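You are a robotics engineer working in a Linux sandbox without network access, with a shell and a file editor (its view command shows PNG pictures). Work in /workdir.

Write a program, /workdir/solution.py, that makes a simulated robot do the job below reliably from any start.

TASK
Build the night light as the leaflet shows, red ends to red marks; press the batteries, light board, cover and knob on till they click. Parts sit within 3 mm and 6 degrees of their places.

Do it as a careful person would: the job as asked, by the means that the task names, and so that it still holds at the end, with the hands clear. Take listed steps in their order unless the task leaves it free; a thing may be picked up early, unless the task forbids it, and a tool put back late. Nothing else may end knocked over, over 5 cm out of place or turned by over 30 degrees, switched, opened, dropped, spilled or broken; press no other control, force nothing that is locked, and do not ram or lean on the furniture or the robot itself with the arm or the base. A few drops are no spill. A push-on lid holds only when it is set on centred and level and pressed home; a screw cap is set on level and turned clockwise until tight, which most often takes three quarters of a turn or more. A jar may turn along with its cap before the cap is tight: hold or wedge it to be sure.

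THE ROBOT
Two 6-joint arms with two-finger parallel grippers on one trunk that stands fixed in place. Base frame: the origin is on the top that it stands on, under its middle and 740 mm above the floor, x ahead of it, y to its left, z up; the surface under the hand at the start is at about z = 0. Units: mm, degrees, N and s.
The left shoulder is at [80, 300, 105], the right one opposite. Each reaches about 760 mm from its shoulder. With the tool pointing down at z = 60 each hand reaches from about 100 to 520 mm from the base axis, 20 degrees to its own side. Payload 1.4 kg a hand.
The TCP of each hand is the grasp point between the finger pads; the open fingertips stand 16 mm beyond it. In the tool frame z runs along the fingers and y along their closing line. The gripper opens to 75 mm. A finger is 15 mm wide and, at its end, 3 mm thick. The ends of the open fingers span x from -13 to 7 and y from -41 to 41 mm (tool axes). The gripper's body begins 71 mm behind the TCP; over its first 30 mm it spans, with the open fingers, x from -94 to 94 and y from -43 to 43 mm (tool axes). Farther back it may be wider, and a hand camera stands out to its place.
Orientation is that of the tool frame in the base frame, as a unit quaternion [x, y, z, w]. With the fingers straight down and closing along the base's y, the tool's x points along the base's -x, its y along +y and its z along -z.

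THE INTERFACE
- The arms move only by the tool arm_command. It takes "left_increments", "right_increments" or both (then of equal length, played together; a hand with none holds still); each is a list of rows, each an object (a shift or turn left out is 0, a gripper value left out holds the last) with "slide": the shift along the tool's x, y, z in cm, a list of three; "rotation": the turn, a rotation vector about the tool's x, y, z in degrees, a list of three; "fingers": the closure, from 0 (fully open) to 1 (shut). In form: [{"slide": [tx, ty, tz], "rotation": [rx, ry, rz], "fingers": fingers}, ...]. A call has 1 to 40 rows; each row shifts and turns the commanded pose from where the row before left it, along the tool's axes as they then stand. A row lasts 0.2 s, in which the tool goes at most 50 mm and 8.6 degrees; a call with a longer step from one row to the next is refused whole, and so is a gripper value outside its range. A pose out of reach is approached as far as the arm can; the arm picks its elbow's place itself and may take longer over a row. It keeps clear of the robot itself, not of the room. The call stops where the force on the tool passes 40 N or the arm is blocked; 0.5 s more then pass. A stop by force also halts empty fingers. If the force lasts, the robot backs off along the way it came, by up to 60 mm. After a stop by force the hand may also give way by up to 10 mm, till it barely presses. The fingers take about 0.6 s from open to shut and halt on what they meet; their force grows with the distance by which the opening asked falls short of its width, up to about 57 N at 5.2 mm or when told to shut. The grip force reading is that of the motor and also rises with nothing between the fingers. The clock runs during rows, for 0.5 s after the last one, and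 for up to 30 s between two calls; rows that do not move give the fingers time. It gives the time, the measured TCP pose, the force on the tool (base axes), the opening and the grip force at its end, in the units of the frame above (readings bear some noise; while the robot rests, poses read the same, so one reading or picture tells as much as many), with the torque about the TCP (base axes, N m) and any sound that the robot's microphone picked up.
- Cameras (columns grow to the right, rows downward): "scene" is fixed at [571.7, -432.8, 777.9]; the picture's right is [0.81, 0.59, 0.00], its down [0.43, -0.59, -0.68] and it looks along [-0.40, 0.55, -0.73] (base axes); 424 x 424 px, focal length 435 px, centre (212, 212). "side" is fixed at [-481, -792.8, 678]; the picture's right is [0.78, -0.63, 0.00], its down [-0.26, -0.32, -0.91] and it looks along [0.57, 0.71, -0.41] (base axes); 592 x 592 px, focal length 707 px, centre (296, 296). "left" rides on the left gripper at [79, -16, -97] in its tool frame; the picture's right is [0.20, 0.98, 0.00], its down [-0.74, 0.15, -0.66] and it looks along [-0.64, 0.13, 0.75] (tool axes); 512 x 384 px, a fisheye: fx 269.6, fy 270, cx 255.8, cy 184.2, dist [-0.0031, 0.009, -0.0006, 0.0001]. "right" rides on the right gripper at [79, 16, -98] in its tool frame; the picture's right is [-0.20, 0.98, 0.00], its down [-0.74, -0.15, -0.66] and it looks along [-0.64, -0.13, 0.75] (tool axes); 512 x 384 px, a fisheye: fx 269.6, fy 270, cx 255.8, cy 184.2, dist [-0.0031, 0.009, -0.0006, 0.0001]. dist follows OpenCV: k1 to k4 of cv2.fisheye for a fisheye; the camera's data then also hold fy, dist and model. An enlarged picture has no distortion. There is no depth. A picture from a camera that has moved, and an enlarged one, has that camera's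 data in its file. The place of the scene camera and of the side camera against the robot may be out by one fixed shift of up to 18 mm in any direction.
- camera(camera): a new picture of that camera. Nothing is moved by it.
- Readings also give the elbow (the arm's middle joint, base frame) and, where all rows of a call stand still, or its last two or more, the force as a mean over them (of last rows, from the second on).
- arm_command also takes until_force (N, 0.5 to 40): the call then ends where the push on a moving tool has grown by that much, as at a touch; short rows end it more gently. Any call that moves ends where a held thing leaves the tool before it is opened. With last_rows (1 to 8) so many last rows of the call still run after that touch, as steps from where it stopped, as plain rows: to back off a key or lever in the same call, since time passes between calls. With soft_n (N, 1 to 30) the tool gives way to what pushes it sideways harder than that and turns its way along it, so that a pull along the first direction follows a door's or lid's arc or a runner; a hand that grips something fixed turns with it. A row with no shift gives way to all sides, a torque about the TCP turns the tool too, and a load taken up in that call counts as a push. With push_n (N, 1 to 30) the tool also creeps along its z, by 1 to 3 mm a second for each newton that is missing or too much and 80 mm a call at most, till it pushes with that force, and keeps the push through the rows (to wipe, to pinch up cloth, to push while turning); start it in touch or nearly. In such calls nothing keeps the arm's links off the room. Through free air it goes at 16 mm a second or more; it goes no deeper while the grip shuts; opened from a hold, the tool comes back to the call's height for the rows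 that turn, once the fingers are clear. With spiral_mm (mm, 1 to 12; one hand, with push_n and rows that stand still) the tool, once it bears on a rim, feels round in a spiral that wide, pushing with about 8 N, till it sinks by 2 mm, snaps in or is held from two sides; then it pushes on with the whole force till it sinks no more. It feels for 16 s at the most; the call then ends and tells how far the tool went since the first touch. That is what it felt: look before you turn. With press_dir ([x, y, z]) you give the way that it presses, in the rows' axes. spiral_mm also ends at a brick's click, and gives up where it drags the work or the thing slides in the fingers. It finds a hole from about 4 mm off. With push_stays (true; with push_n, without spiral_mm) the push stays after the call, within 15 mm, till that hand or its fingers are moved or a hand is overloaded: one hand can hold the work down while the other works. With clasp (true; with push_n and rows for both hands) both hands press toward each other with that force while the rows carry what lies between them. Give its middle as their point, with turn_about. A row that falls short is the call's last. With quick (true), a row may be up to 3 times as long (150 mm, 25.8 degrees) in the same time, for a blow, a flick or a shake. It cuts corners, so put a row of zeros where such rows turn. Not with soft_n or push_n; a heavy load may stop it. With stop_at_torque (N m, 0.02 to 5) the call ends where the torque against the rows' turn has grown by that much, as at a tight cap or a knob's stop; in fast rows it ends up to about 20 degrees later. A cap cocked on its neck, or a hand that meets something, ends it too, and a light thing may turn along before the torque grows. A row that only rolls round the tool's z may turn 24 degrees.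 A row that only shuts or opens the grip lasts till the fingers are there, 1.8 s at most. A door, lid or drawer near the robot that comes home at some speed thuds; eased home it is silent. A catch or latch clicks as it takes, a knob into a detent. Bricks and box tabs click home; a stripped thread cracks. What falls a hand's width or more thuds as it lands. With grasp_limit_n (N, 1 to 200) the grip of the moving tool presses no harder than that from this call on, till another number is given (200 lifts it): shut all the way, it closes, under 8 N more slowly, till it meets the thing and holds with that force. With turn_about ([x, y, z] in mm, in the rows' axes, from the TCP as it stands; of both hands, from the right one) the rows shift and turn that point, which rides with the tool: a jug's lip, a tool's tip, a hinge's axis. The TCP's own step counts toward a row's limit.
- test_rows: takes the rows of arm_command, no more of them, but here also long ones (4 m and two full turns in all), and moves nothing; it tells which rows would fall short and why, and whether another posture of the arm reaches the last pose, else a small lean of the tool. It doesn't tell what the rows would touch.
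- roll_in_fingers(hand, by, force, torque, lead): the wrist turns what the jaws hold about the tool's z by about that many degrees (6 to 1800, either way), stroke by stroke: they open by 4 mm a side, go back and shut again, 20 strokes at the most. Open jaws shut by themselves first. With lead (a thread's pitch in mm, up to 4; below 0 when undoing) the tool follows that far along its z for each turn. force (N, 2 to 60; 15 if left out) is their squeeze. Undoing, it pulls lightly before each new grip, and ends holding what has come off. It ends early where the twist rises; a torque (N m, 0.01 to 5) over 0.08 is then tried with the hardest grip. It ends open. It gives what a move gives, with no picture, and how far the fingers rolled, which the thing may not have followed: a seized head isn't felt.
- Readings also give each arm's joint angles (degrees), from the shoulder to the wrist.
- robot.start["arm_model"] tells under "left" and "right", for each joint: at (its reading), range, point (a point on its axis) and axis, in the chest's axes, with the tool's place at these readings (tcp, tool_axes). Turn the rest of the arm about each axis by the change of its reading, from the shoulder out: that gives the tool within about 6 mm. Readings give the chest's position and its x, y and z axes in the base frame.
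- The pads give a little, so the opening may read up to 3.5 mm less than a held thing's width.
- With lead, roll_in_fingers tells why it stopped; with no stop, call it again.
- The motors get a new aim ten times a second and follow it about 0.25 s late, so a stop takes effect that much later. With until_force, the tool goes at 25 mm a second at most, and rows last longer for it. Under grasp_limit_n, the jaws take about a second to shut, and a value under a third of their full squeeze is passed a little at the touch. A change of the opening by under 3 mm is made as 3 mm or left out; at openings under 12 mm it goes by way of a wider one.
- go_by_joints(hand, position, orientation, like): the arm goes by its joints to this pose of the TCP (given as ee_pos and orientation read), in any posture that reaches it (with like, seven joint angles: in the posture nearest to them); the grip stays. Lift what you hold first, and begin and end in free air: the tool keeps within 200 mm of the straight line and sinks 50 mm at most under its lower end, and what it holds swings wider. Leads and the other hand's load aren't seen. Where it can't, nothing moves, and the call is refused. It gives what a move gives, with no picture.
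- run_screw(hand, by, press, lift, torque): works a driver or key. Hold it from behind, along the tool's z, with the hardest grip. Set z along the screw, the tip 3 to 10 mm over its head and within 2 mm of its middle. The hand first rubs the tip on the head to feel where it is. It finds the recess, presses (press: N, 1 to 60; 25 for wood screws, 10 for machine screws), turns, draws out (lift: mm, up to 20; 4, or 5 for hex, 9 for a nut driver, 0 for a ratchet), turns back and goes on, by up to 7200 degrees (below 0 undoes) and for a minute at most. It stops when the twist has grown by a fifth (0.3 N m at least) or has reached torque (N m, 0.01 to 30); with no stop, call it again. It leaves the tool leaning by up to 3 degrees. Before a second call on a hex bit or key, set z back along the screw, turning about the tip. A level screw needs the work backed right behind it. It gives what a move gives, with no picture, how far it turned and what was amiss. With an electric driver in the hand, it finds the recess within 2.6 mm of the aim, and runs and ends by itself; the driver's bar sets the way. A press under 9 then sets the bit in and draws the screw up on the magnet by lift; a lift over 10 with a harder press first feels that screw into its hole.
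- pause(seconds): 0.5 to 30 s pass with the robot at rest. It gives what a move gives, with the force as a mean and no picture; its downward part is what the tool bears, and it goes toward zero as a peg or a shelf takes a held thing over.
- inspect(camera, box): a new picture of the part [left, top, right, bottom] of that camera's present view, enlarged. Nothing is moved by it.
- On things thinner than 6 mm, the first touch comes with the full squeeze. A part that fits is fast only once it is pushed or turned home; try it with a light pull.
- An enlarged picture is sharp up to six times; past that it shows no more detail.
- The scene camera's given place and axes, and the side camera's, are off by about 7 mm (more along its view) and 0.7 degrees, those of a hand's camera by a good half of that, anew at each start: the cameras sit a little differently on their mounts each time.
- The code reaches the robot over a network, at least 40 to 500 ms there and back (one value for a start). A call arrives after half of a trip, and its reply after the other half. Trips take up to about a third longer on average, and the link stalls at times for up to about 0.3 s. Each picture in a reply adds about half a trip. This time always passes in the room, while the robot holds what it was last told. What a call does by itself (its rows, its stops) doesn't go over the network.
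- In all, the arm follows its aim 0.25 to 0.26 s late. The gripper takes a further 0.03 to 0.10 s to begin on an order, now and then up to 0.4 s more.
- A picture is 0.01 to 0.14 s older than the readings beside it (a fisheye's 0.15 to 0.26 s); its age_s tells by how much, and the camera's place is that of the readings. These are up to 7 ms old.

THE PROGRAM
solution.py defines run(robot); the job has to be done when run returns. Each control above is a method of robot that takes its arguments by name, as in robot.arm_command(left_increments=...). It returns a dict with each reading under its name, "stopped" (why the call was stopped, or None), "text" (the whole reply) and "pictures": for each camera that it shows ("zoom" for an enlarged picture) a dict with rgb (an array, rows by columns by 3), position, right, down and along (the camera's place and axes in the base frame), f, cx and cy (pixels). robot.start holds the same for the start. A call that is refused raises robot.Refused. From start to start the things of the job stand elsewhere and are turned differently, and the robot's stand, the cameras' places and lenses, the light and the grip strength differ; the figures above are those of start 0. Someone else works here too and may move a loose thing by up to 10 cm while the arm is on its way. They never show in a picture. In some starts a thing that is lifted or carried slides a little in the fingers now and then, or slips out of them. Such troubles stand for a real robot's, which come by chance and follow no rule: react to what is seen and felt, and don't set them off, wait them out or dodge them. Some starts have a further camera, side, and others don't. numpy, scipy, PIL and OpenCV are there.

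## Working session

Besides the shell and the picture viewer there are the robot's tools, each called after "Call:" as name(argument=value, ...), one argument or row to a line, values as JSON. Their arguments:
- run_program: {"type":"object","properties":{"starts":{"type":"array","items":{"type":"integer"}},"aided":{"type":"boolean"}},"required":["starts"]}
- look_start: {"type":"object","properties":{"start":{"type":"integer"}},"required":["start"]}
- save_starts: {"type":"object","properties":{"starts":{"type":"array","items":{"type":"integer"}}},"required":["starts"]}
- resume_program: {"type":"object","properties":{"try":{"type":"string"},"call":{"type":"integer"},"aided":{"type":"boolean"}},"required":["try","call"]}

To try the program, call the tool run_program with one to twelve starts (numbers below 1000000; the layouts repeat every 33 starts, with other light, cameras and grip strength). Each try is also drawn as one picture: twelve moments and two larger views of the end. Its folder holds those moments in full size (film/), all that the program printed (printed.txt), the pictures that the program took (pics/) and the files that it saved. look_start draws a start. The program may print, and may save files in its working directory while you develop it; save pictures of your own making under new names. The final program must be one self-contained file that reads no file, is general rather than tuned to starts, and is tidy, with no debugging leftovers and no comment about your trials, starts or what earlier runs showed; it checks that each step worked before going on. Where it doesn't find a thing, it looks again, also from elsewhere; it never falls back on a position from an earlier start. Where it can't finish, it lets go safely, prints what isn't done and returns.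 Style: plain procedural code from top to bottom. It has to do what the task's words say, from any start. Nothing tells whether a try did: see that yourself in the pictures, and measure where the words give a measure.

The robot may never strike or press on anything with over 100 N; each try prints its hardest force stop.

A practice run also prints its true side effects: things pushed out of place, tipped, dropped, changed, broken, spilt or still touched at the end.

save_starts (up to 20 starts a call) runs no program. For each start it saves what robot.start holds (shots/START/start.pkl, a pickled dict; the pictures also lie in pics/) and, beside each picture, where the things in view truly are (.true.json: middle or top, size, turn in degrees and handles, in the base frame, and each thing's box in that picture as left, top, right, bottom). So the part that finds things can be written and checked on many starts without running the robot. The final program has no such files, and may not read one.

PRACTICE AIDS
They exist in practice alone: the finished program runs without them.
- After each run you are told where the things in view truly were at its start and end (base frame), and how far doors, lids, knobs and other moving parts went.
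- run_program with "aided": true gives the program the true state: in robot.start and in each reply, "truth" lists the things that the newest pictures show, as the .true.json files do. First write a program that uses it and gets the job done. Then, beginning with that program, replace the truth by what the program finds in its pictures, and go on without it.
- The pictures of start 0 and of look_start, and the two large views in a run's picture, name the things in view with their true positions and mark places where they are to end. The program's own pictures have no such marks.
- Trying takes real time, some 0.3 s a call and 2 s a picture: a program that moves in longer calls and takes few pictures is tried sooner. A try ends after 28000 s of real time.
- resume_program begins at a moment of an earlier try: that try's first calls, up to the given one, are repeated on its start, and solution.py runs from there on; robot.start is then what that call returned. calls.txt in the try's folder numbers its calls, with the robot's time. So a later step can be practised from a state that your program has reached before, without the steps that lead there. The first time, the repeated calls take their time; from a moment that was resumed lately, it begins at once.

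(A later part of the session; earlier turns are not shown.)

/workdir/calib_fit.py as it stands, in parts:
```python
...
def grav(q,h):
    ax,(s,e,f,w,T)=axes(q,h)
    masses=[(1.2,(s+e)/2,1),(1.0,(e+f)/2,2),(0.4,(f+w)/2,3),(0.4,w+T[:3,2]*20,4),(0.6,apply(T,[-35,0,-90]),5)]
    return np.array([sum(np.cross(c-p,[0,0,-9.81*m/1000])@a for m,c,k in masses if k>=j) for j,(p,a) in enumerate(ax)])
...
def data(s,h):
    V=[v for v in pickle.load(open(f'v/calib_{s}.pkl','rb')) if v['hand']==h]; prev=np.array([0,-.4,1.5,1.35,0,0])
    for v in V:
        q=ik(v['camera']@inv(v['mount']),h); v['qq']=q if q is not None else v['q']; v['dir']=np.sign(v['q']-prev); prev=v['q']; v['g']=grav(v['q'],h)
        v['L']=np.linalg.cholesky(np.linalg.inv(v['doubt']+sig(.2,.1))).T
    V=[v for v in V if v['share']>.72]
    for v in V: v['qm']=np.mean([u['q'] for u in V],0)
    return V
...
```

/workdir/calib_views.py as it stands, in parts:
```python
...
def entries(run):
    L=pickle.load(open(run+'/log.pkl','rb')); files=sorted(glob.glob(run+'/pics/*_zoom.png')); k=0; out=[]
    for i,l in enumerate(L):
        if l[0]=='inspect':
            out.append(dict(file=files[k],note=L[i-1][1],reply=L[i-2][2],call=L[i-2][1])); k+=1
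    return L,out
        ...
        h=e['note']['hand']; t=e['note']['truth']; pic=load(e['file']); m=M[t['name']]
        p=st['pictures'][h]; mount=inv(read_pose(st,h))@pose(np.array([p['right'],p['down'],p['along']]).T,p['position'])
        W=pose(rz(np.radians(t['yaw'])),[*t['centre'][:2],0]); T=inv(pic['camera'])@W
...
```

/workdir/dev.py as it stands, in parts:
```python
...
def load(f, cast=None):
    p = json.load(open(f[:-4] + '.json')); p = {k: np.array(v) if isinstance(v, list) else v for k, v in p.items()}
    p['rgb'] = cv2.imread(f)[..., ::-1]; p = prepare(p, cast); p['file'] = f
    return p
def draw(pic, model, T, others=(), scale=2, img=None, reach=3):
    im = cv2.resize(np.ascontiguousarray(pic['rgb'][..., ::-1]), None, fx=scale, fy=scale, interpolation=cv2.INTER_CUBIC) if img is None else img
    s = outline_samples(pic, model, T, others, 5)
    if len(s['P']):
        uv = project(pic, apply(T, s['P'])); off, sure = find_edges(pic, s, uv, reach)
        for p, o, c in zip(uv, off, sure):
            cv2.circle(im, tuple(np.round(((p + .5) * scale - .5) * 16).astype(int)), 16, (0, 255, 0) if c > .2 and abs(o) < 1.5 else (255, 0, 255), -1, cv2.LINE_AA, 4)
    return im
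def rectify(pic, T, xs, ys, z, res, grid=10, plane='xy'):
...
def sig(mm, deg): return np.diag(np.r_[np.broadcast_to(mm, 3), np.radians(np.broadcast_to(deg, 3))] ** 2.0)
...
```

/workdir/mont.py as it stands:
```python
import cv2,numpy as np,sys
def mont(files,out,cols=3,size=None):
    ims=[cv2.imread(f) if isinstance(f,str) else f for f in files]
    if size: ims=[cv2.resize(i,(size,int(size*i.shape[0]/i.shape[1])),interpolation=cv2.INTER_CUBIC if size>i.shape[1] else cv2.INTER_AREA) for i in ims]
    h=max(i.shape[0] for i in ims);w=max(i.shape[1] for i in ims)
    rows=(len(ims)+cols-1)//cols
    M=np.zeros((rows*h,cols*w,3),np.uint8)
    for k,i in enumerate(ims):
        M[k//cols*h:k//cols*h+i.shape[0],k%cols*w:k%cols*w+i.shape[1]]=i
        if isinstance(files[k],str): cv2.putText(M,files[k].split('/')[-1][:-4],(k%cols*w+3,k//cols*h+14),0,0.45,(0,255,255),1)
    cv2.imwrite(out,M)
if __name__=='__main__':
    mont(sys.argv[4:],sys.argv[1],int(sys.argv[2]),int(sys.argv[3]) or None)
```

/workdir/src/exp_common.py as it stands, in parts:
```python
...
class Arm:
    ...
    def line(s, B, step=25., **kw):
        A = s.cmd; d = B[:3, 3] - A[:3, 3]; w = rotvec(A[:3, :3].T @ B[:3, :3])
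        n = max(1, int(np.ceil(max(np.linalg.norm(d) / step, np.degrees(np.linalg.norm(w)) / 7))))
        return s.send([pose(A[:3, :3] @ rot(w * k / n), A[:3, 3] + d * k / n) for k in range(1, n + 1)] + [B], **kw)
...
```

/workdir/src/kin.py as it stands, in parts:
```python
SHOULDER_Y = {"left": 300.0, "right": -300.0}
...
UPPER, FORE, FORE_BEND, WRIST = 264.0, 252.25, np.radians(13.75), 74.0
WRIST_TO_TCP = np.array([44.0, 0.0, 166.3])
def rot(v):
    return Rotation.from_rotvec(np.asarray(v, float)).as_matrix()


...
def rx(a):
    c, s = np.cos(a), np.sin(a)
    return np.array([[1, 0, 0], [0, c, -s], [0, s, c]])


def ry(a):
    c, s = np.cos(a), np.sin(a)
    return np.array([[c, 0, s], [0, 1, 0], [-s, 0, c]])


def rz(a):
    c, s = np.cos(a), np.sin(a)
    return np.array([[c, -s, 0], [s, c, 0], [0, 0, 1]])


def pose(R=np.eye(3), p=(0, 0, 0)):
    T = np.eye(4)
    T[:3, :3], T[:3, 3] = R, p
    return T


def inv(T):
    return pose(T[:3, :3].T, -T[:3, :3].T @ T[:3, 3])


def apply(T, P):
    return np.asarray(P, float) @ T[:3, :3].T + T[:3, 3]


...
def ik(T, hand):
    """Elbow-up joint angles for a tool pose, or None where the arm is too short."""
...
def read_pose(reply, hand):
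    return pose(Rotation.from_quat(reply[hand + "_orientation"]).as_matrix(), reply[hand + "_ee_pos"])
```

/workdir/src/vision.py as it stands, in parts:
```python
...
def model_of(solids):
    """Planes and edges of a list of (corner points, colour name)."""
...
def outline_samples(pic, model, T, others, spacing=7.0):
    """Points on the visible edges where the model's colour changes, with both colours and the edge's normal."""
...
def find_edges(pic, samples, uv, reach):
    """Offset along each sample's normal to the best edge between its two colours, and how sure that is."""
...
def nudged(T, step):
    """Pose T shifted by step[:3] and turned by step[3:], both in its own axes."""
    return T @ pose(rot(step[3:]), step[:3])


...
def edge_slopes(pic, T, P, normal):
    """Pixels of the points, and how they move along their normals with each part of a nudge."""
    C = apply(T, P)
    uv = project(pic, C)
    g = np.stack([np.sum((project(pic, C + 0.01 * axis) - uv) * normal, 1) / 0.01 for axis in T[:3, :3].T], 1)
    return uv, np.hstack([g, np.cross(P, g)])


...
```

```bash
cd /workdir && cat > calib_fit2.py <<'EOF'
from calib_fit import *
def fit2(V,blocks,verbose=True):
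    h=V[0]['hand']; names=sorted({v['name'] for v in V}); use=list(blocks); blocks=dict(blocks)
    for n in names: blocks[n]=np.r_[.3,.3,np.radians(.3)]
    sd=np.concatenate(list(blocks.values())); idx={}; k=0
    for n,b in blocks.items(): idx[n]=slice(k,k+len(b)); k+=len(b)
    def cam(v,x):
        g=lambda n,k=6:(x*sd)[idx[n]] if n in idx else np.zeros(k)
        q=v['qq']; q1=q+g('dq')+(g('sag')+g('sag1',1))*v['g']+g('back')*v['dir']+g('play')*np.tanh(v['g']/.1)+g('scale')*(q-v['qm'])
        Js=[pose(p=[60,SHOULDER_Y[h],0]),None]
        t=g('tilt',15).reshape(5,3); l=g('ln',15).reshape(5,3); N=lambda i:pose(rot(t[i]),l[i])
        T=nudged(pose(p=[60,SHOULDER_Y[h],0]),g('base'))@pose(rz(q1[0]))@pose(p=[20,0,105])@N(0)@pose(ry(q1[1]))@pose(p=[0,0,UPPER])@N(1)@pose(ry(q1[2]-FORE_BEND))@pose(p=[0,0,FORE])@N(2)@pose(ry(FORE_BEND+q1[3]))@pose(p=[0,0,WRIST])@N(3)@pose(rx(q1[4]))@N(4)@pose(rz(q1[5]))@pose(p=WRIST_TO_TCP)
        C=T@nudged(v['mount'],g('E'))
        d=g(v['name'],3); return C,nudged(v['W'],np.r_[d[:2],0,0,0,d[2]])
    def res(x,raw=False):
        out=[]
        for v in V:
            C,W=cam(v,x); d=gap(v['T'],inv(C)@W)
            out.append(d if raw else v['L']@d)
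        return np.array(out) if raw else np.r_[np.concatenate(out),x]
    r=least_squares(res,np.zeros(len(sd)),loss='soft_l1',f_scale=2); d=res(r.x,True); d[:,3:]=np.degrees(d[:,3:])
    print('  ',use,'cost %.0f'%r.cost,'rms',np.sqrt((d**2).mean(0)))
    if verbose:
        for n in use:
            x=(r.x*sd)[idx[n]]
            if n in('dq','sag','sag1','back','tilt','play'): print('       ',n,np.degrees(x))
            elif n in('E','base'): print('       ',n,x[:3],np.degrees(x[3:]))
            elif n in ('scale',): print('       ',n,x*100)
            elif n in ('ln',): print('       ',n,x)
    return d
B=dict(dq=np.full(6,np.radians(3)),E=np.r_[4,4,4,np.radians([.4,.4,.4])],base=np.r_[15,15,15,np.radians([2,2,2])])
X=dict(sag=np.full(6,.01),back=np.full(6,np.radians(.3)),play=np.full(6,np.radians(.5)),scale=np.full(6,.01),tilt=np.full(15,.01),ln=np.full(15,2.))
if __name__=='__main__':
  for s,h in ((1,'left'),(0,'left'),(0,'right'),(3,'left')):
    V=data(s,h); print(s,h,len(V))
    fit2(V,B)
    for k in X: fit2(V,{**B,k:X[k]},False)
    d=fit2(V,{**B,'sag':X['sag'],'back':X['back']})
EOF
python3 calib_fit2.py
```

```text
1 left 18
   ['dq', 'E', 'base'] cost 114 rms [0.51 0.44 0.73 0.31 0.21 0.14]
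        dq [ 0.59 -0.38  0.45 -0.5   2.52  1.5 ]
        E [2.05 0.71 0.18] [ 0.24 -0.23 -0.23]
        base [ 0.61  2.37 -5.16] [ 0.31 -0.58  0.26]
   ['dq', 'E', 'base', 'sag'] cost 88 rms [0.47 0.34 0.61 0.28 0.17 0.13]
   ['dq', 'E', 'base', 'back'] cost 80 rms [0.38 0.36 0.68 0.33 0.23 0.06]
   ['dq', 'E', 'base', 'play'] cost 87 rms [0.49 0.37 0.64 0.25 0.19 0.13]
   ['dq', 'E', 'base', 'scale'] cost 87 rms [0.44 0.33 0.6  0.32 0.2  0.12]
   ['dq', 'E', 'base', 'tilt'] cost 98 rms [0.5  0.38 0.63 0.2  0.21 0.12]
   ['dq', 'E', 'base', 'ln'] cost 83 rms [0.44 0.32 0.53 0.23 0.19 0.13]
   ['dq', 'E', 'base', 'sag', 'back'] cost 62 rms [0.3  0.31 0.59 0.29 0.19 0.05]
        dq [ 0.48  0.05  0.66 -0.95  2.46  1.25]
        E [ 2.35 -0.07  1.1 ] [ 0.22 -0.2  -0.21]
        base [-0.85  3.33 -2.47] [ 0.27 -0.45  0.21]
        sag [-0.   -0.04 -0.03  0.57 -0.28 -0.11]
        back [-0.11  0.03 -0.02 -0.03 -0.01  0.01]
0 left 19
   ['dq', 'E', 'base'] cost 96 rms [0.67 0.43 0.8  0.37 0.21 0.09]
        dq [-0.64  0.12  0.47  0.49 -2.34 -1.3 ]
        E [-1.61  7.68 -6.12] [-0.03  0.07  0.07]
        base [ 4.5   0.03 -5.44] [ 0.09 -1.02 -0.28]
   ['dq', 'E', 'base', 'sag'] cost 86 rms [0.65 0.41 0.81 0.32 0.17 0.09]
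   ['dq', 'E', 'base', 'back'] cost 71 rms [0.61 0.38 0.74 0.35 0.19 0.07]
   ['dq', 'E', 'base', 'play'] cost 93 rms [0.64 0.43 0.77 0.4  0.2  0.1 ]
   ['dq', 'E', 'base', 'scale'] cost 93 rms [0.64 0.43 0.74 0.39 0.2  0.1 ]
   ['dq', 'E', 'base', 'tilt'] cost 86 rms [0.61 0.42 0.82 0.31 0.2  0.09]
   ['dq', 'E', 'base', 'ln'] cost 82 rms [0.64 0.41 0.71 0.3  0.18 0.09]
   ['dq', 'E', 'base', 'sag', 'back'] cost 65 rms [0.59 0.35 0.79 0.28 0.16 0.06]
        dq [-0.59  0.73  1.9   0.09 -2.27 -1.23]
        E [-1.57  6.09 -4.94] [-0.09  0.05  0.06]
        base [ 4.04  0.22 -1.81] [-0.05 -1.1  -0.26]
        sag [ 0.   -0.04 -0.26  0.53  0.66  0.08]
        back [-0.09  0.03 -0.02 -0.02 -0.05 -0.04]
0 right 20
   ['dq', 'E', 'base'] cost 105 rms [0.4  0.4  0.8  0.28 0.33 0.1 ]
        dq [0.23 1.23 0.54 1.56 0.94 4.38]
        E [ 2.57  1.03 -6.86] [-0.18  0.33  0.29]
        base [10.7  -2.51 -2.84] [-0.16 -1.89  0.1 ]
   ['dq', 'E', 'base', 'sag'] cost 97 rms [0.38 0.37 0.74 0.26 0.32 0.11]
   ['dq', 'E', 'base', 'back'] cost 77 rms [0.3  0.4  0.65 0.28 0.28 0.11]
   ['dq', 'E', 'base', 'play'] cost 103 rms [0.4  0.38 0.81 0.27 0.32 0.1 ]
   ['dq', 'E', 'base', 'scale'] cost 91 rms [0.38 0.41 0.67 0.27 0.29 0.12]
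   ['dq', 'E', 'base', 'tilt'] cost 92 rms [0.34 0.45 0.74 0.31 0.28 0.1 ]
   ['dq', 'E', 'base', 'ln'] cost 93 rms [0.42 0.38 0.62 0.3  0.3  0.11]
   ['dq', 'E', 'base', 'sag', 'back'] cost 65 rms [0.26 0.34 0.59 0.23 0.27 0.1 ]
        dq [0.16 1.39 0.4  1.71 0.8  4.47]
        E [ 2.43  0.16 -5.86] [-0.15  0.35  0.31]
        base [11.34 -1.5  -2.84] [ 0.2  -2.26  0.07]
        sag [-0.    0.03 -0.    0.2   1.3   0.01]
        back [-0.14  0.01  0.02  0.   -0.06 -0.03]
3 left 21
   ['dq', 'E', 'base'] cost 201 rms [0.71 0.81 1.02 0.42 0.2  0.12]
        dq [ 0.61  0.12  0.9  -6.55  2.53  0.62]
        E [1.41 0.33 5.32] [-0.25  0.18  0.12]
        base [-24.34   1.37   4.61] [ 0.21 -0.27  0.27]
   ['dq', 'E', 'base', 'sag'] cost 183 rms [0.69 0.75 0.95 0.36 0.2  0.11]
   ['dq', 'E', 'base', 'back'] cost 164 rms [0.49 0.76 0.97 0.37 0.17 0.09]
   ['dq', 'E', 'base', 'play'] cost 183 rms [0.73 0.71 1.13 0.38 0.15 0.11]
   ['dq', 'E', 'base', 'scale'] cost 182 rms [0.67 0.75 0.88 0.38 0.26 0.13]
   ['dq', 'E', 'base', 'tilt'] cost 163 rms [0.59 0.65 0.97 0.4  0.17 0.13]
   ['dq', 'E', 'base', 'ln'] cost 168 rms [0.69 0.71 0.91 0.4  0.2  0.11]
   ['dq', 'E', 'base', 'sag', 'back'] cost 139 rms [0.51 0.63 0.88 0.32 0.23 0.07]
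        dq [ 0.63 -0.6   0.07 -6.24  2.54  0.58]
        E [ 1.64 -0.31  7.24] [-0.02  0.17  0.11]
        base [-24.22   0.96   4.98] [ 0.2  -0.29  0.28]
        sag [-0.    0.08  0.15  0.08  1.17 -0.13]
        back [-0.12  0.06  0.09  0.03 -0.07 -0.  ]
```

```bash
cd /workdir
cat > fing.py <<'EOF'
from calib_views import *
ims=[]
for s in (3,0):
    L,E=entries(f'runs/007_start{s}')
    for e in E:
        if e['note']['tag']=='fingers' and e['note']['hand']==('left' if s==3 else 'right'):
            print(e['reply'][e['note']['hand']+'_opening']); ims.append(cv2.imread(e['file']))
mont(ims[:3]+ims[4:7],'v/a.png',3,420)
EOF
python3 fing.py
```

```text
75.0
38.1
11.1
74.8
75.0
38.1
10.9
74.8
```

View /workdir/v/a.png

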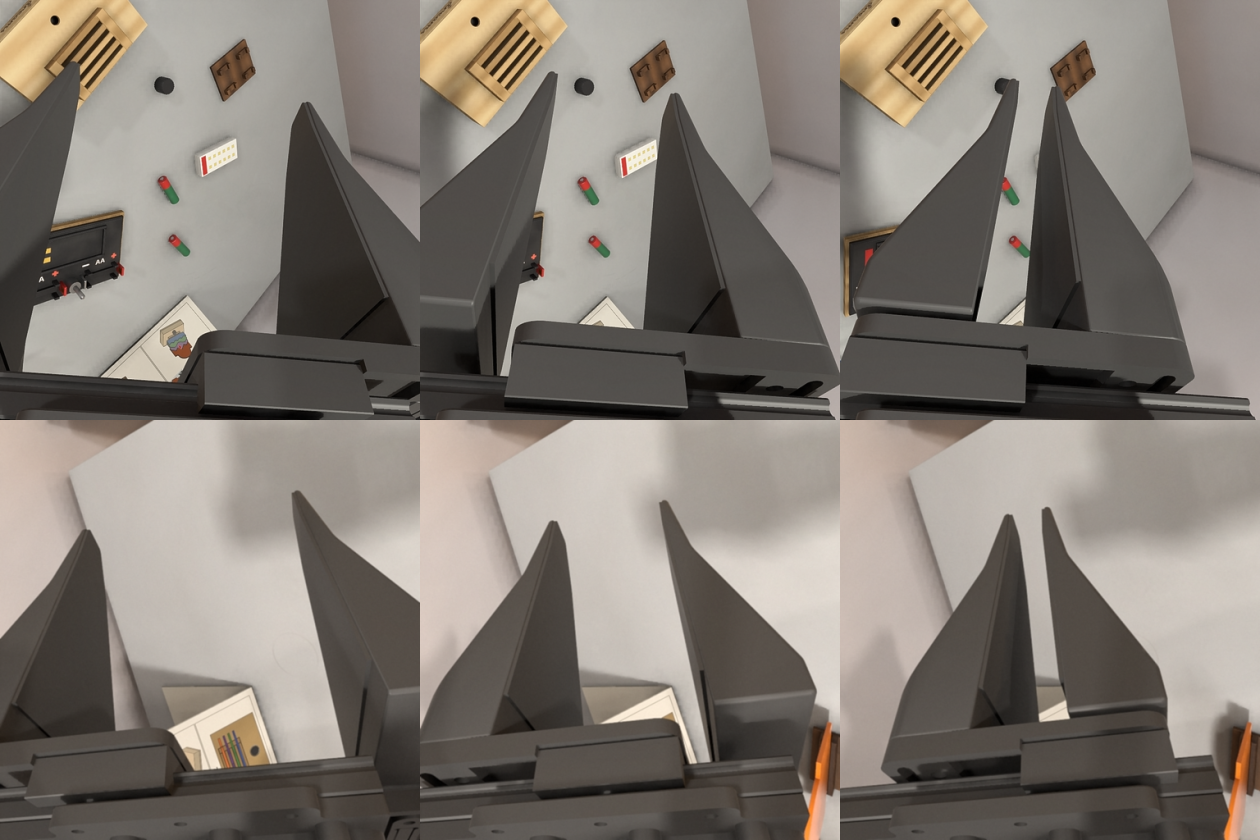

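```bash
cd /workdir && cat > fit_finger.py <<'EOF'
from calib_views import *
G=[]
for s in (3,1,0):
    L,E=entries(f'runs/007_start{s}'); st=L[0][2]
    for h in ('left','right'):
        p=st['pictures'][h]; mount=inv(read_pose(st,h))@pose(np.array([p['right'],p['down'],p['along']]).T,p['position'])
        pics=[(load(e['file']),e['reply'][h+'_opening']) for e in E if e['note']['tag']=='fingers' and e['note']['hand']==h][:3]
        G.append(dict(s=s,h=h,T0=inv(mount),T=inv(mount),pics=pics,mount=mount))
def build(p,opening):
    g=type('P',(),p); S=[]
    for side in (-1,1):
        sec=lambda z,xa,xb,ya,yb,yc:[(xa,side*(opening/2+ya),z),(xb,side*(opening/2+ya),z),(xb,side*(opening/2+yb),z),(xa,side*(opening/2+yc),z)]
        a=sec(g.z0,g.xa0,g.xb0,g.ya0,g.yb0,g.yc0); b=sec(g.z1,g.xa1,g.xb1,g.ya1,g.yb1,g.yc1); c=sec(-13,g.xa2,g.xb2,g.ya2,g.yb2,g.yc2); d=sec(-46,g.xa3,g.xb3,g.ya3,g.yb3,g.yc3)
        e=sec(-58,g.xa3-16,g.xb3,g.ya3+1,g.yb4,g.yb4)
        S+=[(np.array(a+b),'dark'),(np.array(b+c),'dark'),(np.array(c+d),'dark'),(np.array(d+e),'dark')]
    S.append((box((-94,13),(-70,70),(-92,-56)),'dark'))
    return S
P=dict(z0=16,xa0=-5,xb0=6,ya0=0,yb0=2.8,yc0=2.8,z1=2,xa1=-17,xb1=6.5,ya1=.2,yb1=5.5,yc1=5.5,xa2=-32,xb2=6.5,ya2=.7,yb2=9,yc2=9,xa3=-62,xb3=6.5,ya3=3,yb3=25,yc3=25,yb4=29)
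P0=dict(P); free=[k for k in P if k not in('z1',)]
sd=np.array([.3 if k in('z0','ya0') else .7 if k[:2] in ('xb',) or k=='xa0' else 3 for k in free])
for it,reach in enumerate((14,14,10,8,6,5,4,4,3,3,3,3)):
    H=np.diag(1/sd**2); gr=H@np.array([P0[k]-P[k] for k in free]); per=[]
    for g in G:
        Js,Ks,ws,os_=[],[],[],[]
        for pic,op in g['pics']:
            m=model_of(build(P,op)); s=outline_samples(pic,m,g['T'],(),5); keep=s['P'][:,2]>-50; s={k:v[keep] for k,v in s.items()}
            uv,J=edge_slopes(pic,g['T'],s['P'],s['normal']); off,sure=find_edges(pic,s,uv,reach); w=sure*np.maximum(1-(off/(reach+.5))**2,0)**2
            a,b=m['ends'][s['edge']].T; t=s['t'][:,None]; dP=[]
            for k in free:
                q=dict(P); q[k]+=.01; dP.append((np.vstack([p for p,_ in build(q,op)])-m['points'])/.01)
            Ks.append(np.stack([np.sum((d[a]*(1-t)+d[b]*t)*J[:,:3],1) for d in dP],1)); Js.append(J); ws.append(w*.3); os_.append(off)
        J,K,w,off=map(np.concatenate,(Js,Ks,ws,os_)); kn=np.linalg.inv(sig(4,.4))
        A=np.linalg.inv(J.T@(w[:,None]*J)+kn); B=J.T@(w[:,None]*K); b=J.T@(w*off)+kn@gap(g['T'],g['T0'])
        H+=K.T@(w[:,None]*K)-B.T@A@B; gr+=K.T@(w*off)-B.T@A@b; per.append((A,B,b,np.sqrt(np.sum(w*off**2)/w.sum()),np.mean(w>.06)))
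    d=np.linalg.solve(H,gr)*(it>1)
    for k,x in zip(free,d): P[k]+=x
    for g,(A,B,b,_,_) in zip(G,per): g['T']=nudged(g['T'],A@(b-B@d))
print(', '.join(f'{k}={P[k]:.2f}({s:.2f})' for k,s in zip(free,np.sqrt(np.diag(np.linalg.inv(H))))))
for g,p in zip(G,per):
    e=gap(g['mount'],inv(g['T'])); print(g['s'],g['h'],'rms %.2f share %.2f'%p[3:],'E',e[:3],np.degrees(e[3:]),'sd',np.sqrt(np.diag(p[0]))[:3],np.degrees(np.sqrt(np.diag(p[0]))[3:]),'cam',inv(g['T'])[:3,3])
mont([draw(pic,model_of(build(P,op)),g['T'],scale=1) for g in (G[0],G[5]) for pic,op in g['pics']],'v/a.png',3,420)
pickle.dump(P,open('v/finger.pkl','wb'))
EOF
python3 fit_finger.py
```

```text
z0=15.51(0.23), xa0=-4.70(0.42), xb0=6.09(0.34), ya0=0.08(0.06), yb0=2.94(0.10), yc0=2.80(3.00), xa1=-16.60(0.50), xb1=6.15(0.34), ya1=-0.01(0.05), yb1=5.24(0.11), yc1=5.50(3.00), xa2=-30.35(0.47), xb2=6.56(0.33), ya2=0.92(0.05), yb2=7.90(0.10), yc2=9.00(3.00), xa3=-60.31(1.26), xb3=6.19(0.36), ya3=2.90(0.06), yb3=22.05(0.17), yc3=25.00(3.00), yb4=26.49(0.28)
3 left rms 0.26 share 0.95 E [2.07 0.03 5.65] [-0.13 -0.01  0.23] sd [0.09 0.04 0.16] [0.05 0.13 0.08] cam [ 75.05 -12.27 -93.25]
3 right rms 0.24 share 0.96 E [-1.58  0.94  4.44] [-0.04  0.31 -0.18] sd [0.08 0.04 0.16] [0.05 0.12 0.08] cam [ 75.61  14.43 -94.55]
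1 left rms 0.31 share 0.97 E [ 3.07 -1.23  1.13] [ 0.16 -0.2  -0.3 ] sd [0.09 0.04 0.17] [0.05 0.13 0.08] cam [ 79.66 -14.42 -95.58]
1 right rms 0.28 share 0.92 E [ 3.07 -1.14 -2.5 ] [0.49 0.23 0.02] sd [0.11 0.05 0.19] [0.06 0.15 0.08] cam [ 79.8   19.6  -98.75]
0 left rms 0.24 share 1.00 E [ 0.06  4.84 -5.38] [-0.04 -0.28  0.31] sd [0.1  0.05 0.21] [0.06 0.13 0.08] cam [  77.98  -16.45 -104.15]
0 right rms 0.22 share 1.00 E [ 2.93 -1.08 -6.1 ] [-0.26  0.17  0.5 ] sd [0.1  0.04 0.18] [0.06 0.13 0.08] cam [  82.5    20.56 -101.4 ]
```

View /workdir/v/a.png

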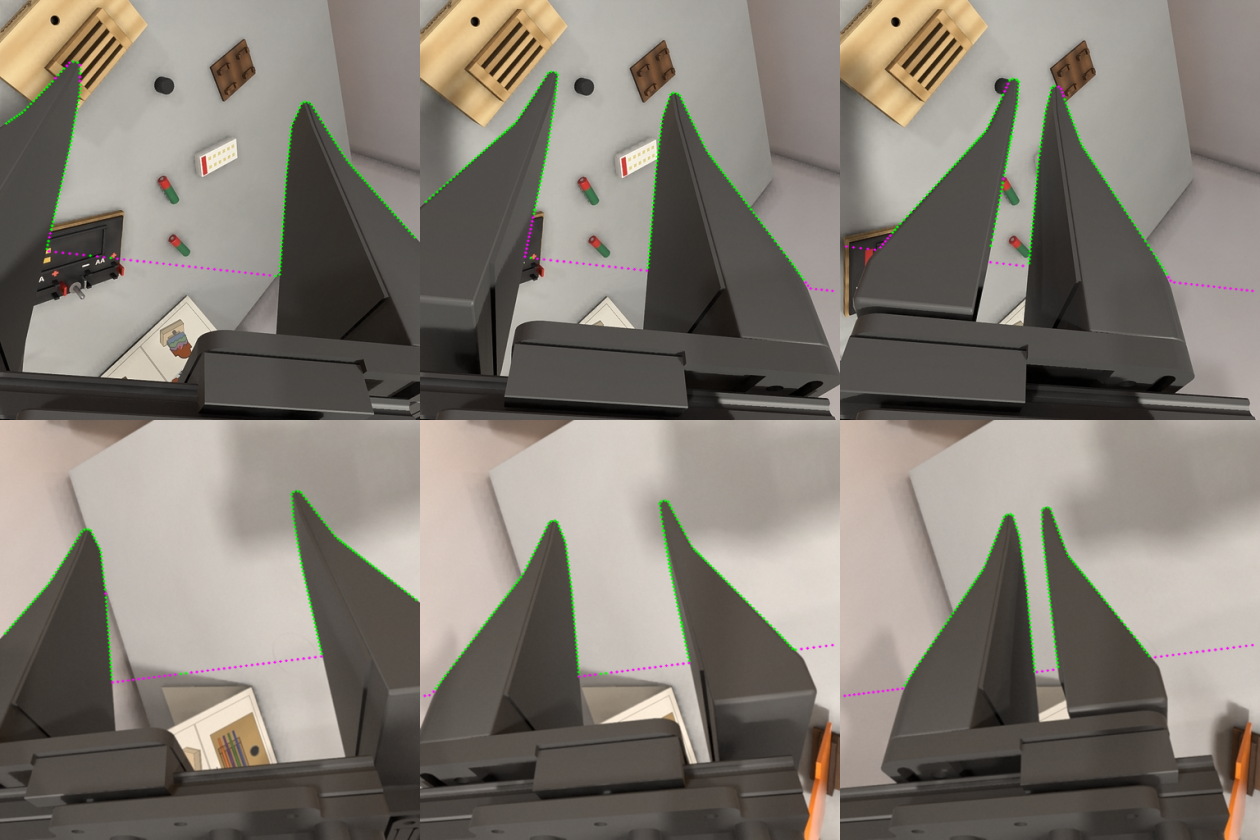

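```bash
cd /workdir && cat > fric.py <<'EOF'
from calib_fit import *
for s,h in ((1,'left'),(0,'left'),(0,'right'),(3,'left')):
    V=[v for v in pickle.load(open(f'v/calib_{s}.pkl','rb')) if v['hand']==h]; prev=np.array([0,-.4,1.5,1.35,0,0]); D=[];S=[];Gs=[]
    for v in V:
        qc=ik(v['cmd'],h); D.append(np.degrees(ik(v['camera']@inv(v['mount']),h)-qc)); S.append(np.sign(qc-prev)); prev=qc; Gs.append(grav(qc,h))
    D,S,Gs=map(np.array,(D,S,Gs)); print(s,h)
    for j in range(6):
        A=np.c_[S[:,j],np.ones(len(S)),Gs[:,j]-Gs[:,j].mean()]; c=np.linalg.lstsq(A,D[:,j],rcond=None)[0]; print('  J',j+1,'fric,const,grav',c.round(3),'res %.3f'%np.std(D[:,j]-A@c),'g',Gs[:,j].mean().round(2))
EOF
python3 fric.py; cat > walls.py <<'EOF'
from dev import *
ims=[]
for s in range(0,33):
    pic=load(f'shots/{s}/pics/000_scene.png'); T=inv(pic['camera'])
    if os.path.exists(f'shots/{s}/pics/000_side.png'):
        pic=load(f'shots/{s}/pics/000_side.png'); T=inv(pic['camera'])
    im=rectify(pic,T,(-500,1100),(-900,1100),0,.14,0)
    for x in (0,500,1000): cv2.line(im,(int((x+500)*.14),0),(int((x+500)*.14),999),(255,255,0))
    for y in (-500,0,500,1000): cv2.line(im,(0,int((1100-y)*.14)),(999,int((1100-y)*.14)),(255,255,0))
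    cv2.putText(im,str(s),(2,14),0,.5,(0,0,255),2); ims.append(im)
mont(ims[:21],'v/a.png',7)
EOF
python3 walls.py
```

```text
1 left
  J 1 fric,const,grav [-0.26 -0.01  0.  ] res 0.329 g 0.0
  J 2 fric,const,grav [-0.17  0.18  0.03] res 0.276 g 3.94
  J 3 fric,const,grav [-0.12 -0.16 -0.48] res 0.337 g 4.76
  J 4 fric,const,grav [-0.17 -0.02  0.17] res 0.263 g 0.15
  J 5 fric,const,grav [-0.39  0.09 -0.72] res 0.141 g -0.06
  J 6 fric,const,grav [-0.22  0.01 -0.2 ] res 0.394 g 0.0
0 left
  J 1 fric,const,grav [-0.23  0.15  0.  ] res 0.240 g 0.0
  J 2 fric,const,grav [-0.27  0.08 -0.02] res 0.261 g 4.94
  J 3 fric,const,grav [-0.23 -0.04  0.32] res 0.376 g 4.92
  J 4 fric,const,grav [-0.22  0.05 -0.28] res 0.264 g 0.29
  J 5 fric,const,grav [-0.32  0.02 -0.6 ] res 0.137 g -0.09
  J 6 fric,const,grav [-0.14  0.21 -0.14] res 0.235 g 0.0
0 right
  J 1 fric,const,grav [-0.07 -0.32  0.  ] res 0.200 g 0.0
  J 2 fric,const,grav [-0.19 -0.2   0.01] res 0.230 g 4.42
  J 3 fric,const,grav [-0.17  0.2   0.05] res 0.314 g 4.91
  J 4 fric,const,grav [-0.05 -0.02  0.94] res 0.234 g 0.46
  J 5 fric,const,grav [-0.25 -0.12 -0.1 ] res 0.157 g 0.07
  J 6 fric,const,grav [-0.22  0.04  1.04] res 0.181 g -0.0
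3 left
  J 1 fric,const,grav [-0.25 -0.03  0.  ] res 0.220 g 0.0
  J 2 fric,const,grav [-0.24  0.16  0.01] res 0.316 g 4.66
  J 3 fric,const,grav [-0.2  -0.17 -0.12] res 0.421 g 4.87
  J 4 fric,const,grav [-0.28 -0.   -0.04] res 0.260 g 0.32
  J 5 fric,const,grav [-0.2   0.05  0.19] res 0.224 g -0.05
  J 6 fric,const,grav [-0.27 -0.08  0.17] res 0.269 g 0.01
```

View /workdir/v/a.png

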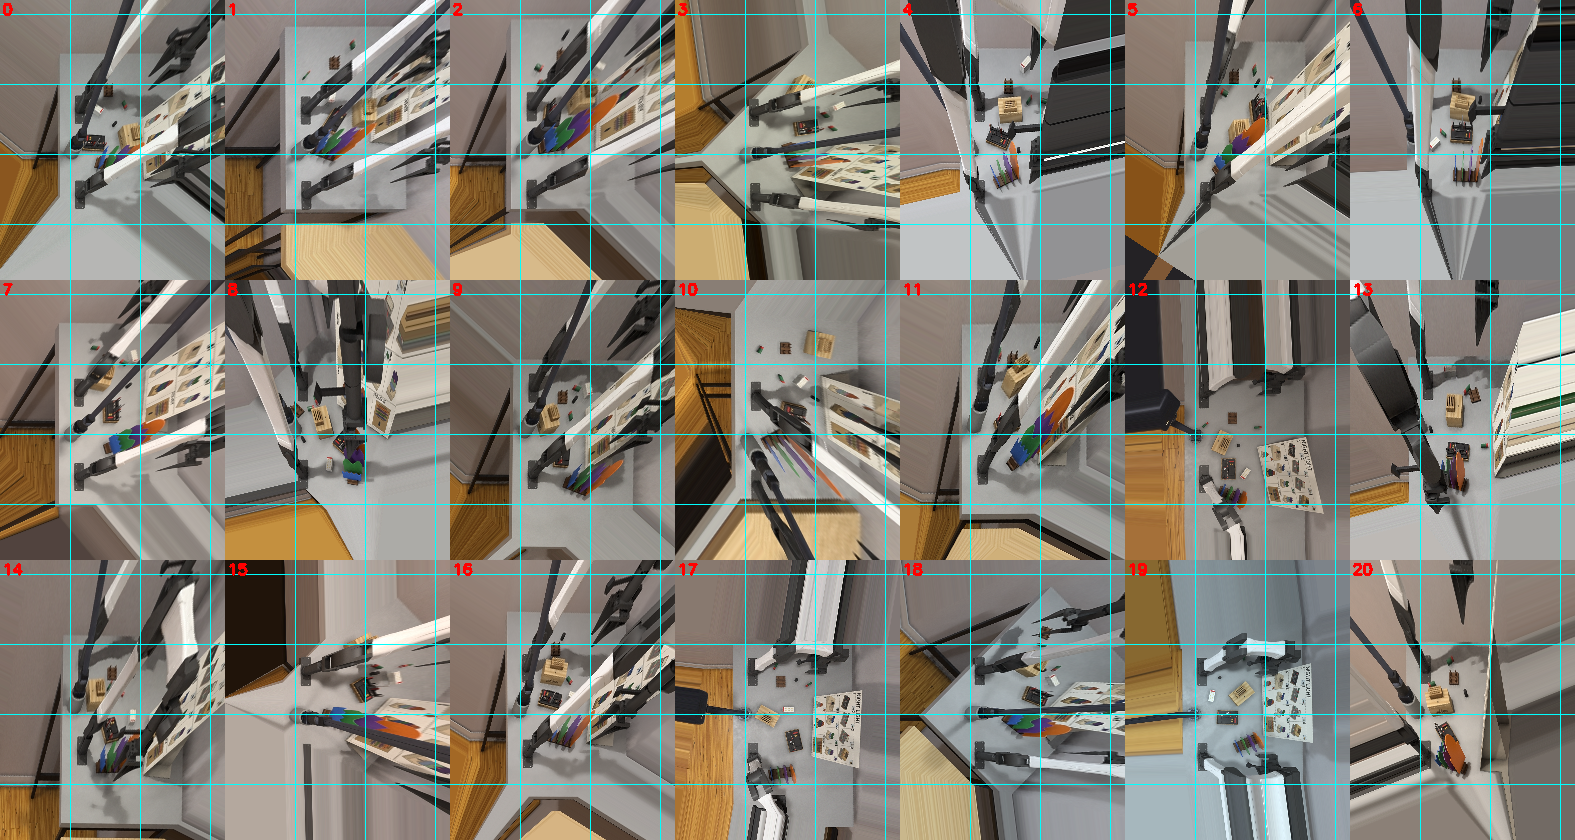

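```bash
cd /workdir && ls shots/9/pics shots/13/pics shots/17/pics shots/14/pics shots/20/pics | grep -v json | tr '\n' ' '; python3 mont.py v/a.png 3 520 shots/9/pics/000_side.png shots/14/pics/000_side.png shots/13/pics/000_scene.png shots/17/pics/000_scene.png shots/20/pics/000_scene.png shots/8/pics/000_scene.png; for s in 9 14; do python3 -c "
import json;p=json.load(open('shots/$s/pics/000_side.json'));print(p['position'],p['along'])"; done
```

```text
shots/13/pics: 000_left.png 000_right.png 000_scene.png 000_side.png  shots/14/pics: 000_left.png 000_right.png 000_scene.png 000_side.png  shots/17/pics: 000_left.png 000_right.png 000_scene.png 000_side.png  shots/20/pics: 000_left.png 000_right.png 000_scene.png 000_side.png  shots/9/pics: 000_left.png 000_right.png 000_scene.png 000_side.png [-728.5, -1283.5, 723.7] [0.6299, 0.6935, -0.3495]
[-627.2, -1991.2, 949.5] [0.4179, 0.8292, -0.3711]
```

View /workdir/v/a.png

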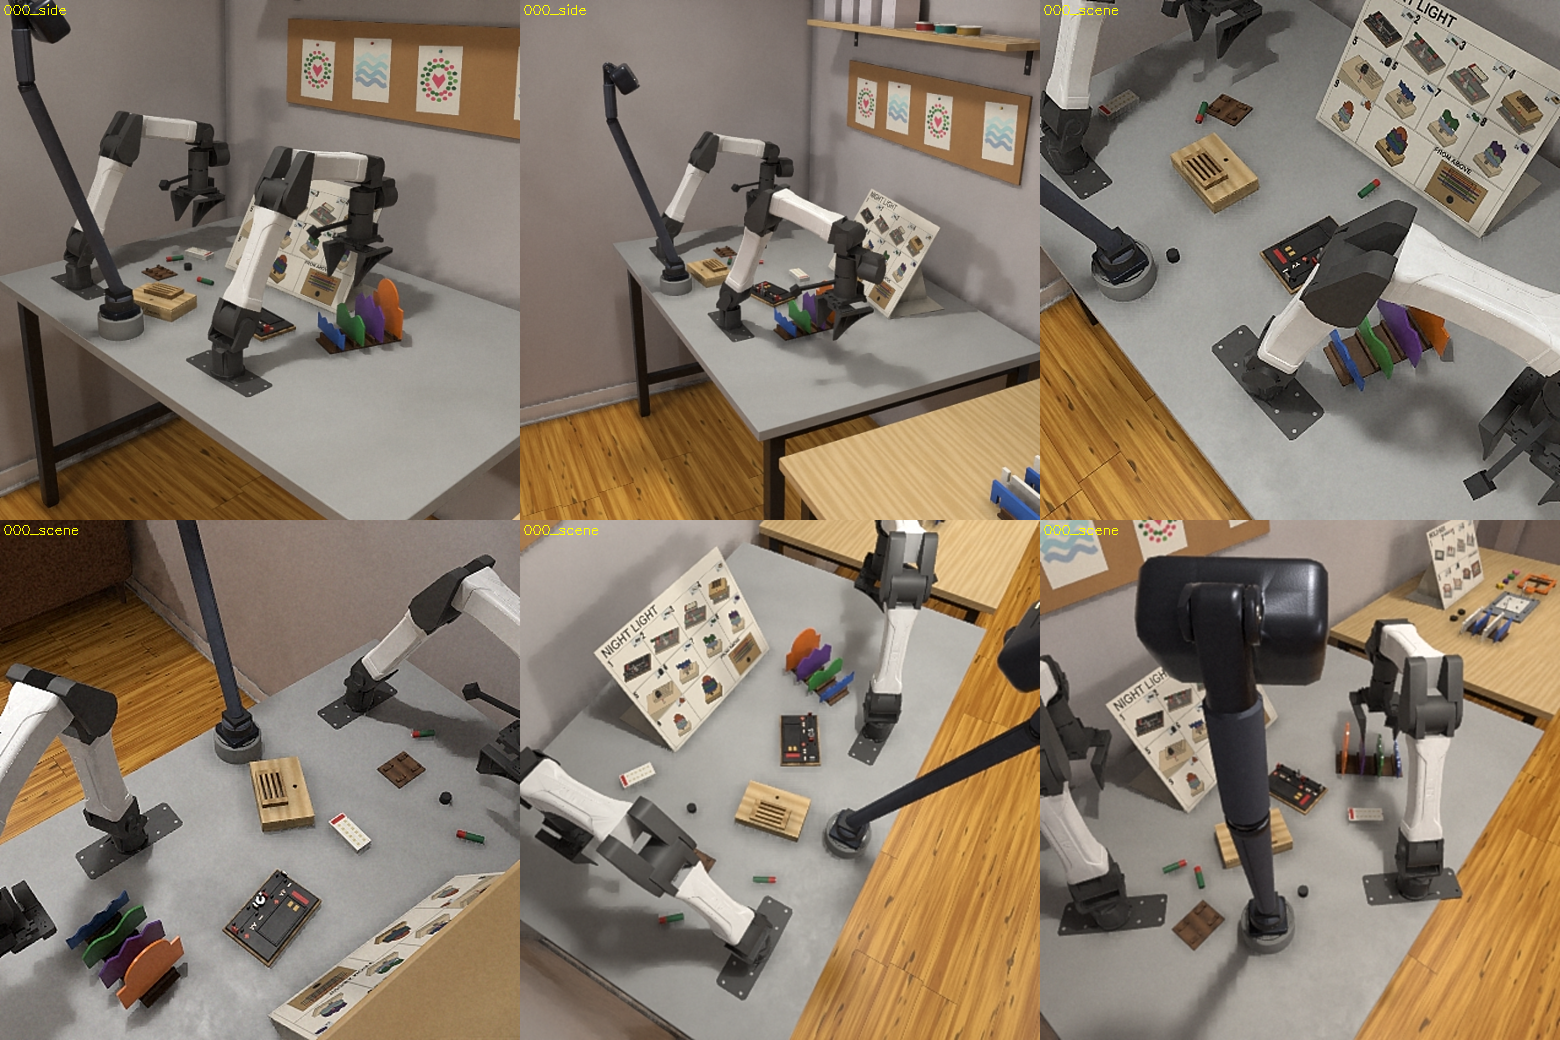

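```bash
cd /workdir && cat > layouts.py <<'EOF'
from dev import *
def layout(s):
    th={}
    for f in sorted(glob.glob(f'shots/{s}/pics/*.true.json')):
        for t in json.load(open(f))['things']:
            k=t['name']
            if k=='battery':
                if 'battery' in th and np.hypot(*(np.array(th['battery']['centre'])-t['centre'])[:2])>10: k='battery2'
            th[k]=t
    return th
def W_of(t): return pose(rz(np.radians(t['yaw'])),[*t['centre'][:2],t['foot_top_z'][0]])
if __name__=='__main__':
  for s in range(33):
    th=layout(s); st=pickle.load(open(f'shots/{s}/start.pkl','rb'))
    if 'battery rest' not in th: print(s,'no rest',list(th)); continue
    R=inv(W_of(th['battery rest'])); P={k:apply(R,t['centre'])[:2] for k,t in th.items() if k not in('leaflet','battery rest')}
    ky=max(P,key=lambda k:P[k][1]); kx=max(P,key=lambda k:P[k][0])
    print(s,len(th),'rest',th['battery rest']['centre'][:2],th['battery rest']['yaw'],'max y',ky,P[ky].round(),'max x',kx,P[kx].round(),'lhand',apply(R,st['left_ee_pos']).round(),'leaf',apply(R,th['leaflet']['centre'])[:2].round() if 'leaflet' in th else None, 'larm',apply(R,[60,300,0])[:2].round())
  ims=[]
  for s,z in ((9,0),(9,-740),(0,0),(0,-740)):
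    pic=load(f'shots/{s}/pics/000_side.png'); T=inv(pic['camera'])@W_of(layout(s)['battery rest'])
    ims.append(rectify(pic,T,(-900,800),(-300,600),z,.4,100))
  mont(ims,'v/a.png',2)
EOF
python3 layouts.py
```

```text
0 13 rest [260.0, 430.0] 0.0 max y battery2 [-32. 101.] max x slotted cover [ 130. -352.] lhand [ 138. -133.  113.] leaf [ 331. -414.] larm [-200. -130.]
1 13 rest [260.0, 630.0] 0.0 max y battery2 [120. 121.] max x slotted cover [ 179. -377.] lhand [ 137. -333.  112.] leaf [ 353. -352.] larm [-200. -330.]
2 13 rest [260.0, 630.0] 0.0 max y dimmer knob [ 10. 125.] max x light board [220. -92.] lhand [ 137. -334.  112.] leaf [ 325. -424.] larm [-200. -330.]
3 13 rest [629.0, 474.0] -45.0 max y light board [102. -95.] max x battery [ 186. -226.] lhand [ -39. -289.  124.] leaf [ 352. -485.] larm [-279. -525.]
4 13 rest [260.0, 430.0] 0.0 max y light board [119. 135.] max x battery [ 242. -102.] lhand [ 138. -134.  126.] leaf [ 313. -387.] larm [-200. -130.]
5 12 rest [260.0, 530.0] 0.0 max y battery [136.  41.] max x light board [228. -68.] lhand [-69.  99. 113.] leaf None larm [-200. -230.]
6 13 rest [260.0, 430.0] 0.0 max y battery [283. -59.] max x battery [283. -59.] lhand [ 138. -134.  112.] leaf [ 352. -327.] larm [-200. -130.]
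7 12 rest [260.0, 530.0] 0.0 max y battery2 [-94.  78.] max x light board [173.  11.] lhand [-73.  99. 108.] leaf None larm [-200. -230.]
8 13 rest [21.0, 134.0] 45.0 max y battery [134. -53.] max x battery [134. -53.] lhand [364. -23. 128.] leaf [ 358. -356.] larm [145.  90.]
9 13 rest [260.0, 230.0] 0.0 max y battery [90. 56.] max x sun panel [ 165. -637.] lhand [139.  66. 112.] leaf [ 257. -291.] larm [-200.   70.]
10 13 rest [260.0, 630.0] 0.0 max y slotted cover [193.  34.] max x slotted cover [193.  34.] lhand [ 138. -334.  111.] leaf [ 355. -388.] larm [-200. -330.]
11 13 rest [260.0, 430.0] 0.0 max y dimmer knob [158. 101.] max x battery2 [ 291. -222.] lhand [ 137. -134.  112.] leaf [ 277. -496.] larm [-200. -130.]
12 12 rest [260.0, 130.0] 0.0 max y battery2 [-193.  -48.] max x battery [176. -66.] lhand [141. 166. 109.] leaf None larm [-200.  170.]
13 12 rest [380.0, 217.0] 16.0 max y light board [-117.  196.] max x battery2 [ -31. -353.] lhand [ 40.  71. 114.] leaf None larm [-285.  168.]
14 12 rest [260.0, 230.0] 0.0 max y dimmer knob [146. -12.] max x dimmer knob [146. -12.] lhand [140.  67. 105.] leaf None larm [-200.   70.]
15 13 rest [629.0, 474.0] -45.0 max y battery [168. -37.] max x light board [ 174. -150.] lhand [ -39. -290.  120.] leaf [ 350. -463.] larm [-279. -525.]
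16 13 rest [260.0, 430.0] 0.0 max y dimmer knob [46. 79.] max x light board [ 120. -340.] lhand [ 138. -134.  104.] leaf [ 330. -456.] larm [-200. -130.]
17 13 rest [260.0, 230.0] 0.0 max y battery2 [-38. 107.] max x battery [195. -22.] lhand [138.  67. 124.] leaf [ 318. -322.] larm [-200.   70.]
18 13 rest [527.0, 571.0] -21.0 max y battery [ -5. -96.] max x light board [ 160. -304.] lhand [-276. -164.  112.] leaf [ 324. -476.] larm [-339. -420.]
19 13 rest [260.0, 430.0] 0.0 max y battery2 [272.  -4.] max x battery2 [272.  -4.] lhand [ 138. -134.  124.] leaf [ 320. -371.] larm [-200. -130.]
20 12 rest [260.0, 230.0] 0.0 max y battery2 [-21. 112.] max x light board [ 249. -122.] lhand [139.  67. 122.] leaf None larm [-200.   70.]
21 13 rest [260.0, 230.0] 0.0 max y battery2 [121.  67.] max x sun panel [ 157. -631.] lhand [138.  66. 108.] leaf [ 355. -292.] larm [-200.   70.]
22 12 rest [260.0, 230.0] 0.0 max y dimmer knob [-230.  -56.] max x light board [199. -74.] lhand [139.  66. 120.] leaf None larm [-200.   70.]
23 13 rest [260.0, 230.0] 0.0 max y battery [104. 107.] max x sun panel [ 174. -557.] lhand [137.  66. 114.] leaf [ 338. -326.] larm [-200.   70.]
24 12 rest [260.0, 630.0] 0.0 max y battery [108. -17.] max x light board [245. -33.] lhand [-73.   1. 118.] leaf None larm [-200. -330.]
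25 13 rest [210.0, 380.0] 0.0 max y light board [171.  37.] max x battery2 [ 174. -153.] lhand [186. -83. 119.] leaf [ 363. -344.] larm [-150.  -80.]
26 13 rest [260.0, 330.0] 0.0 max y battery [-80.  41.] max x dimmer knob [125.  -8.] lhand [139. -34. 122.] leaf [ 288. -276.] larm [-200.  -30.]
27 13 rest [260.0, 330.0] 0.0 max y battery2 [134.  -4.] max x light board [ 167. -463.] lhand [132. -34. 114.] leaf [ 349. -344.] larm [-200.  -30.]
28 13 rest [210.0, 580.0] 0.0 max y battery [98.  8.] max x light board [215. -59.] lhand [ 175. -358.  139.] leaf [ 288. -381.] larm [-150. -280.]
29 13 rest [21.0, 134.0] 45.0 max y battery [-92.  71.] max x sun panel [  96. -615.] lhand [319. -89. 117.] leaf [ 365. -380.] larm [145.  90.]
30 13 rest [260.0, 430.0] 0.0 max y dimmer knob [ 97. -83.] max x light board [ 185. -240.] lhand [ 132. -133.  114.] leaf [ 330. -365.] larm [-200. -130.]
31 13 rest [339.0, 619.0] 1.0 max y light board [-94.  29.] max x battery [204. -60.] lhand [  53. -323.  112.] leaf [ 274. -360.] larm [-285. -314.]
32 13 rest [260.0, 430.0] 0.0 max y dimmer knob [134.  72.] max x dimmer knob [134.  72.] lhand [ 137. -134.  114.] leaf [ 322. -499.] larm [-200. -130.]
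```

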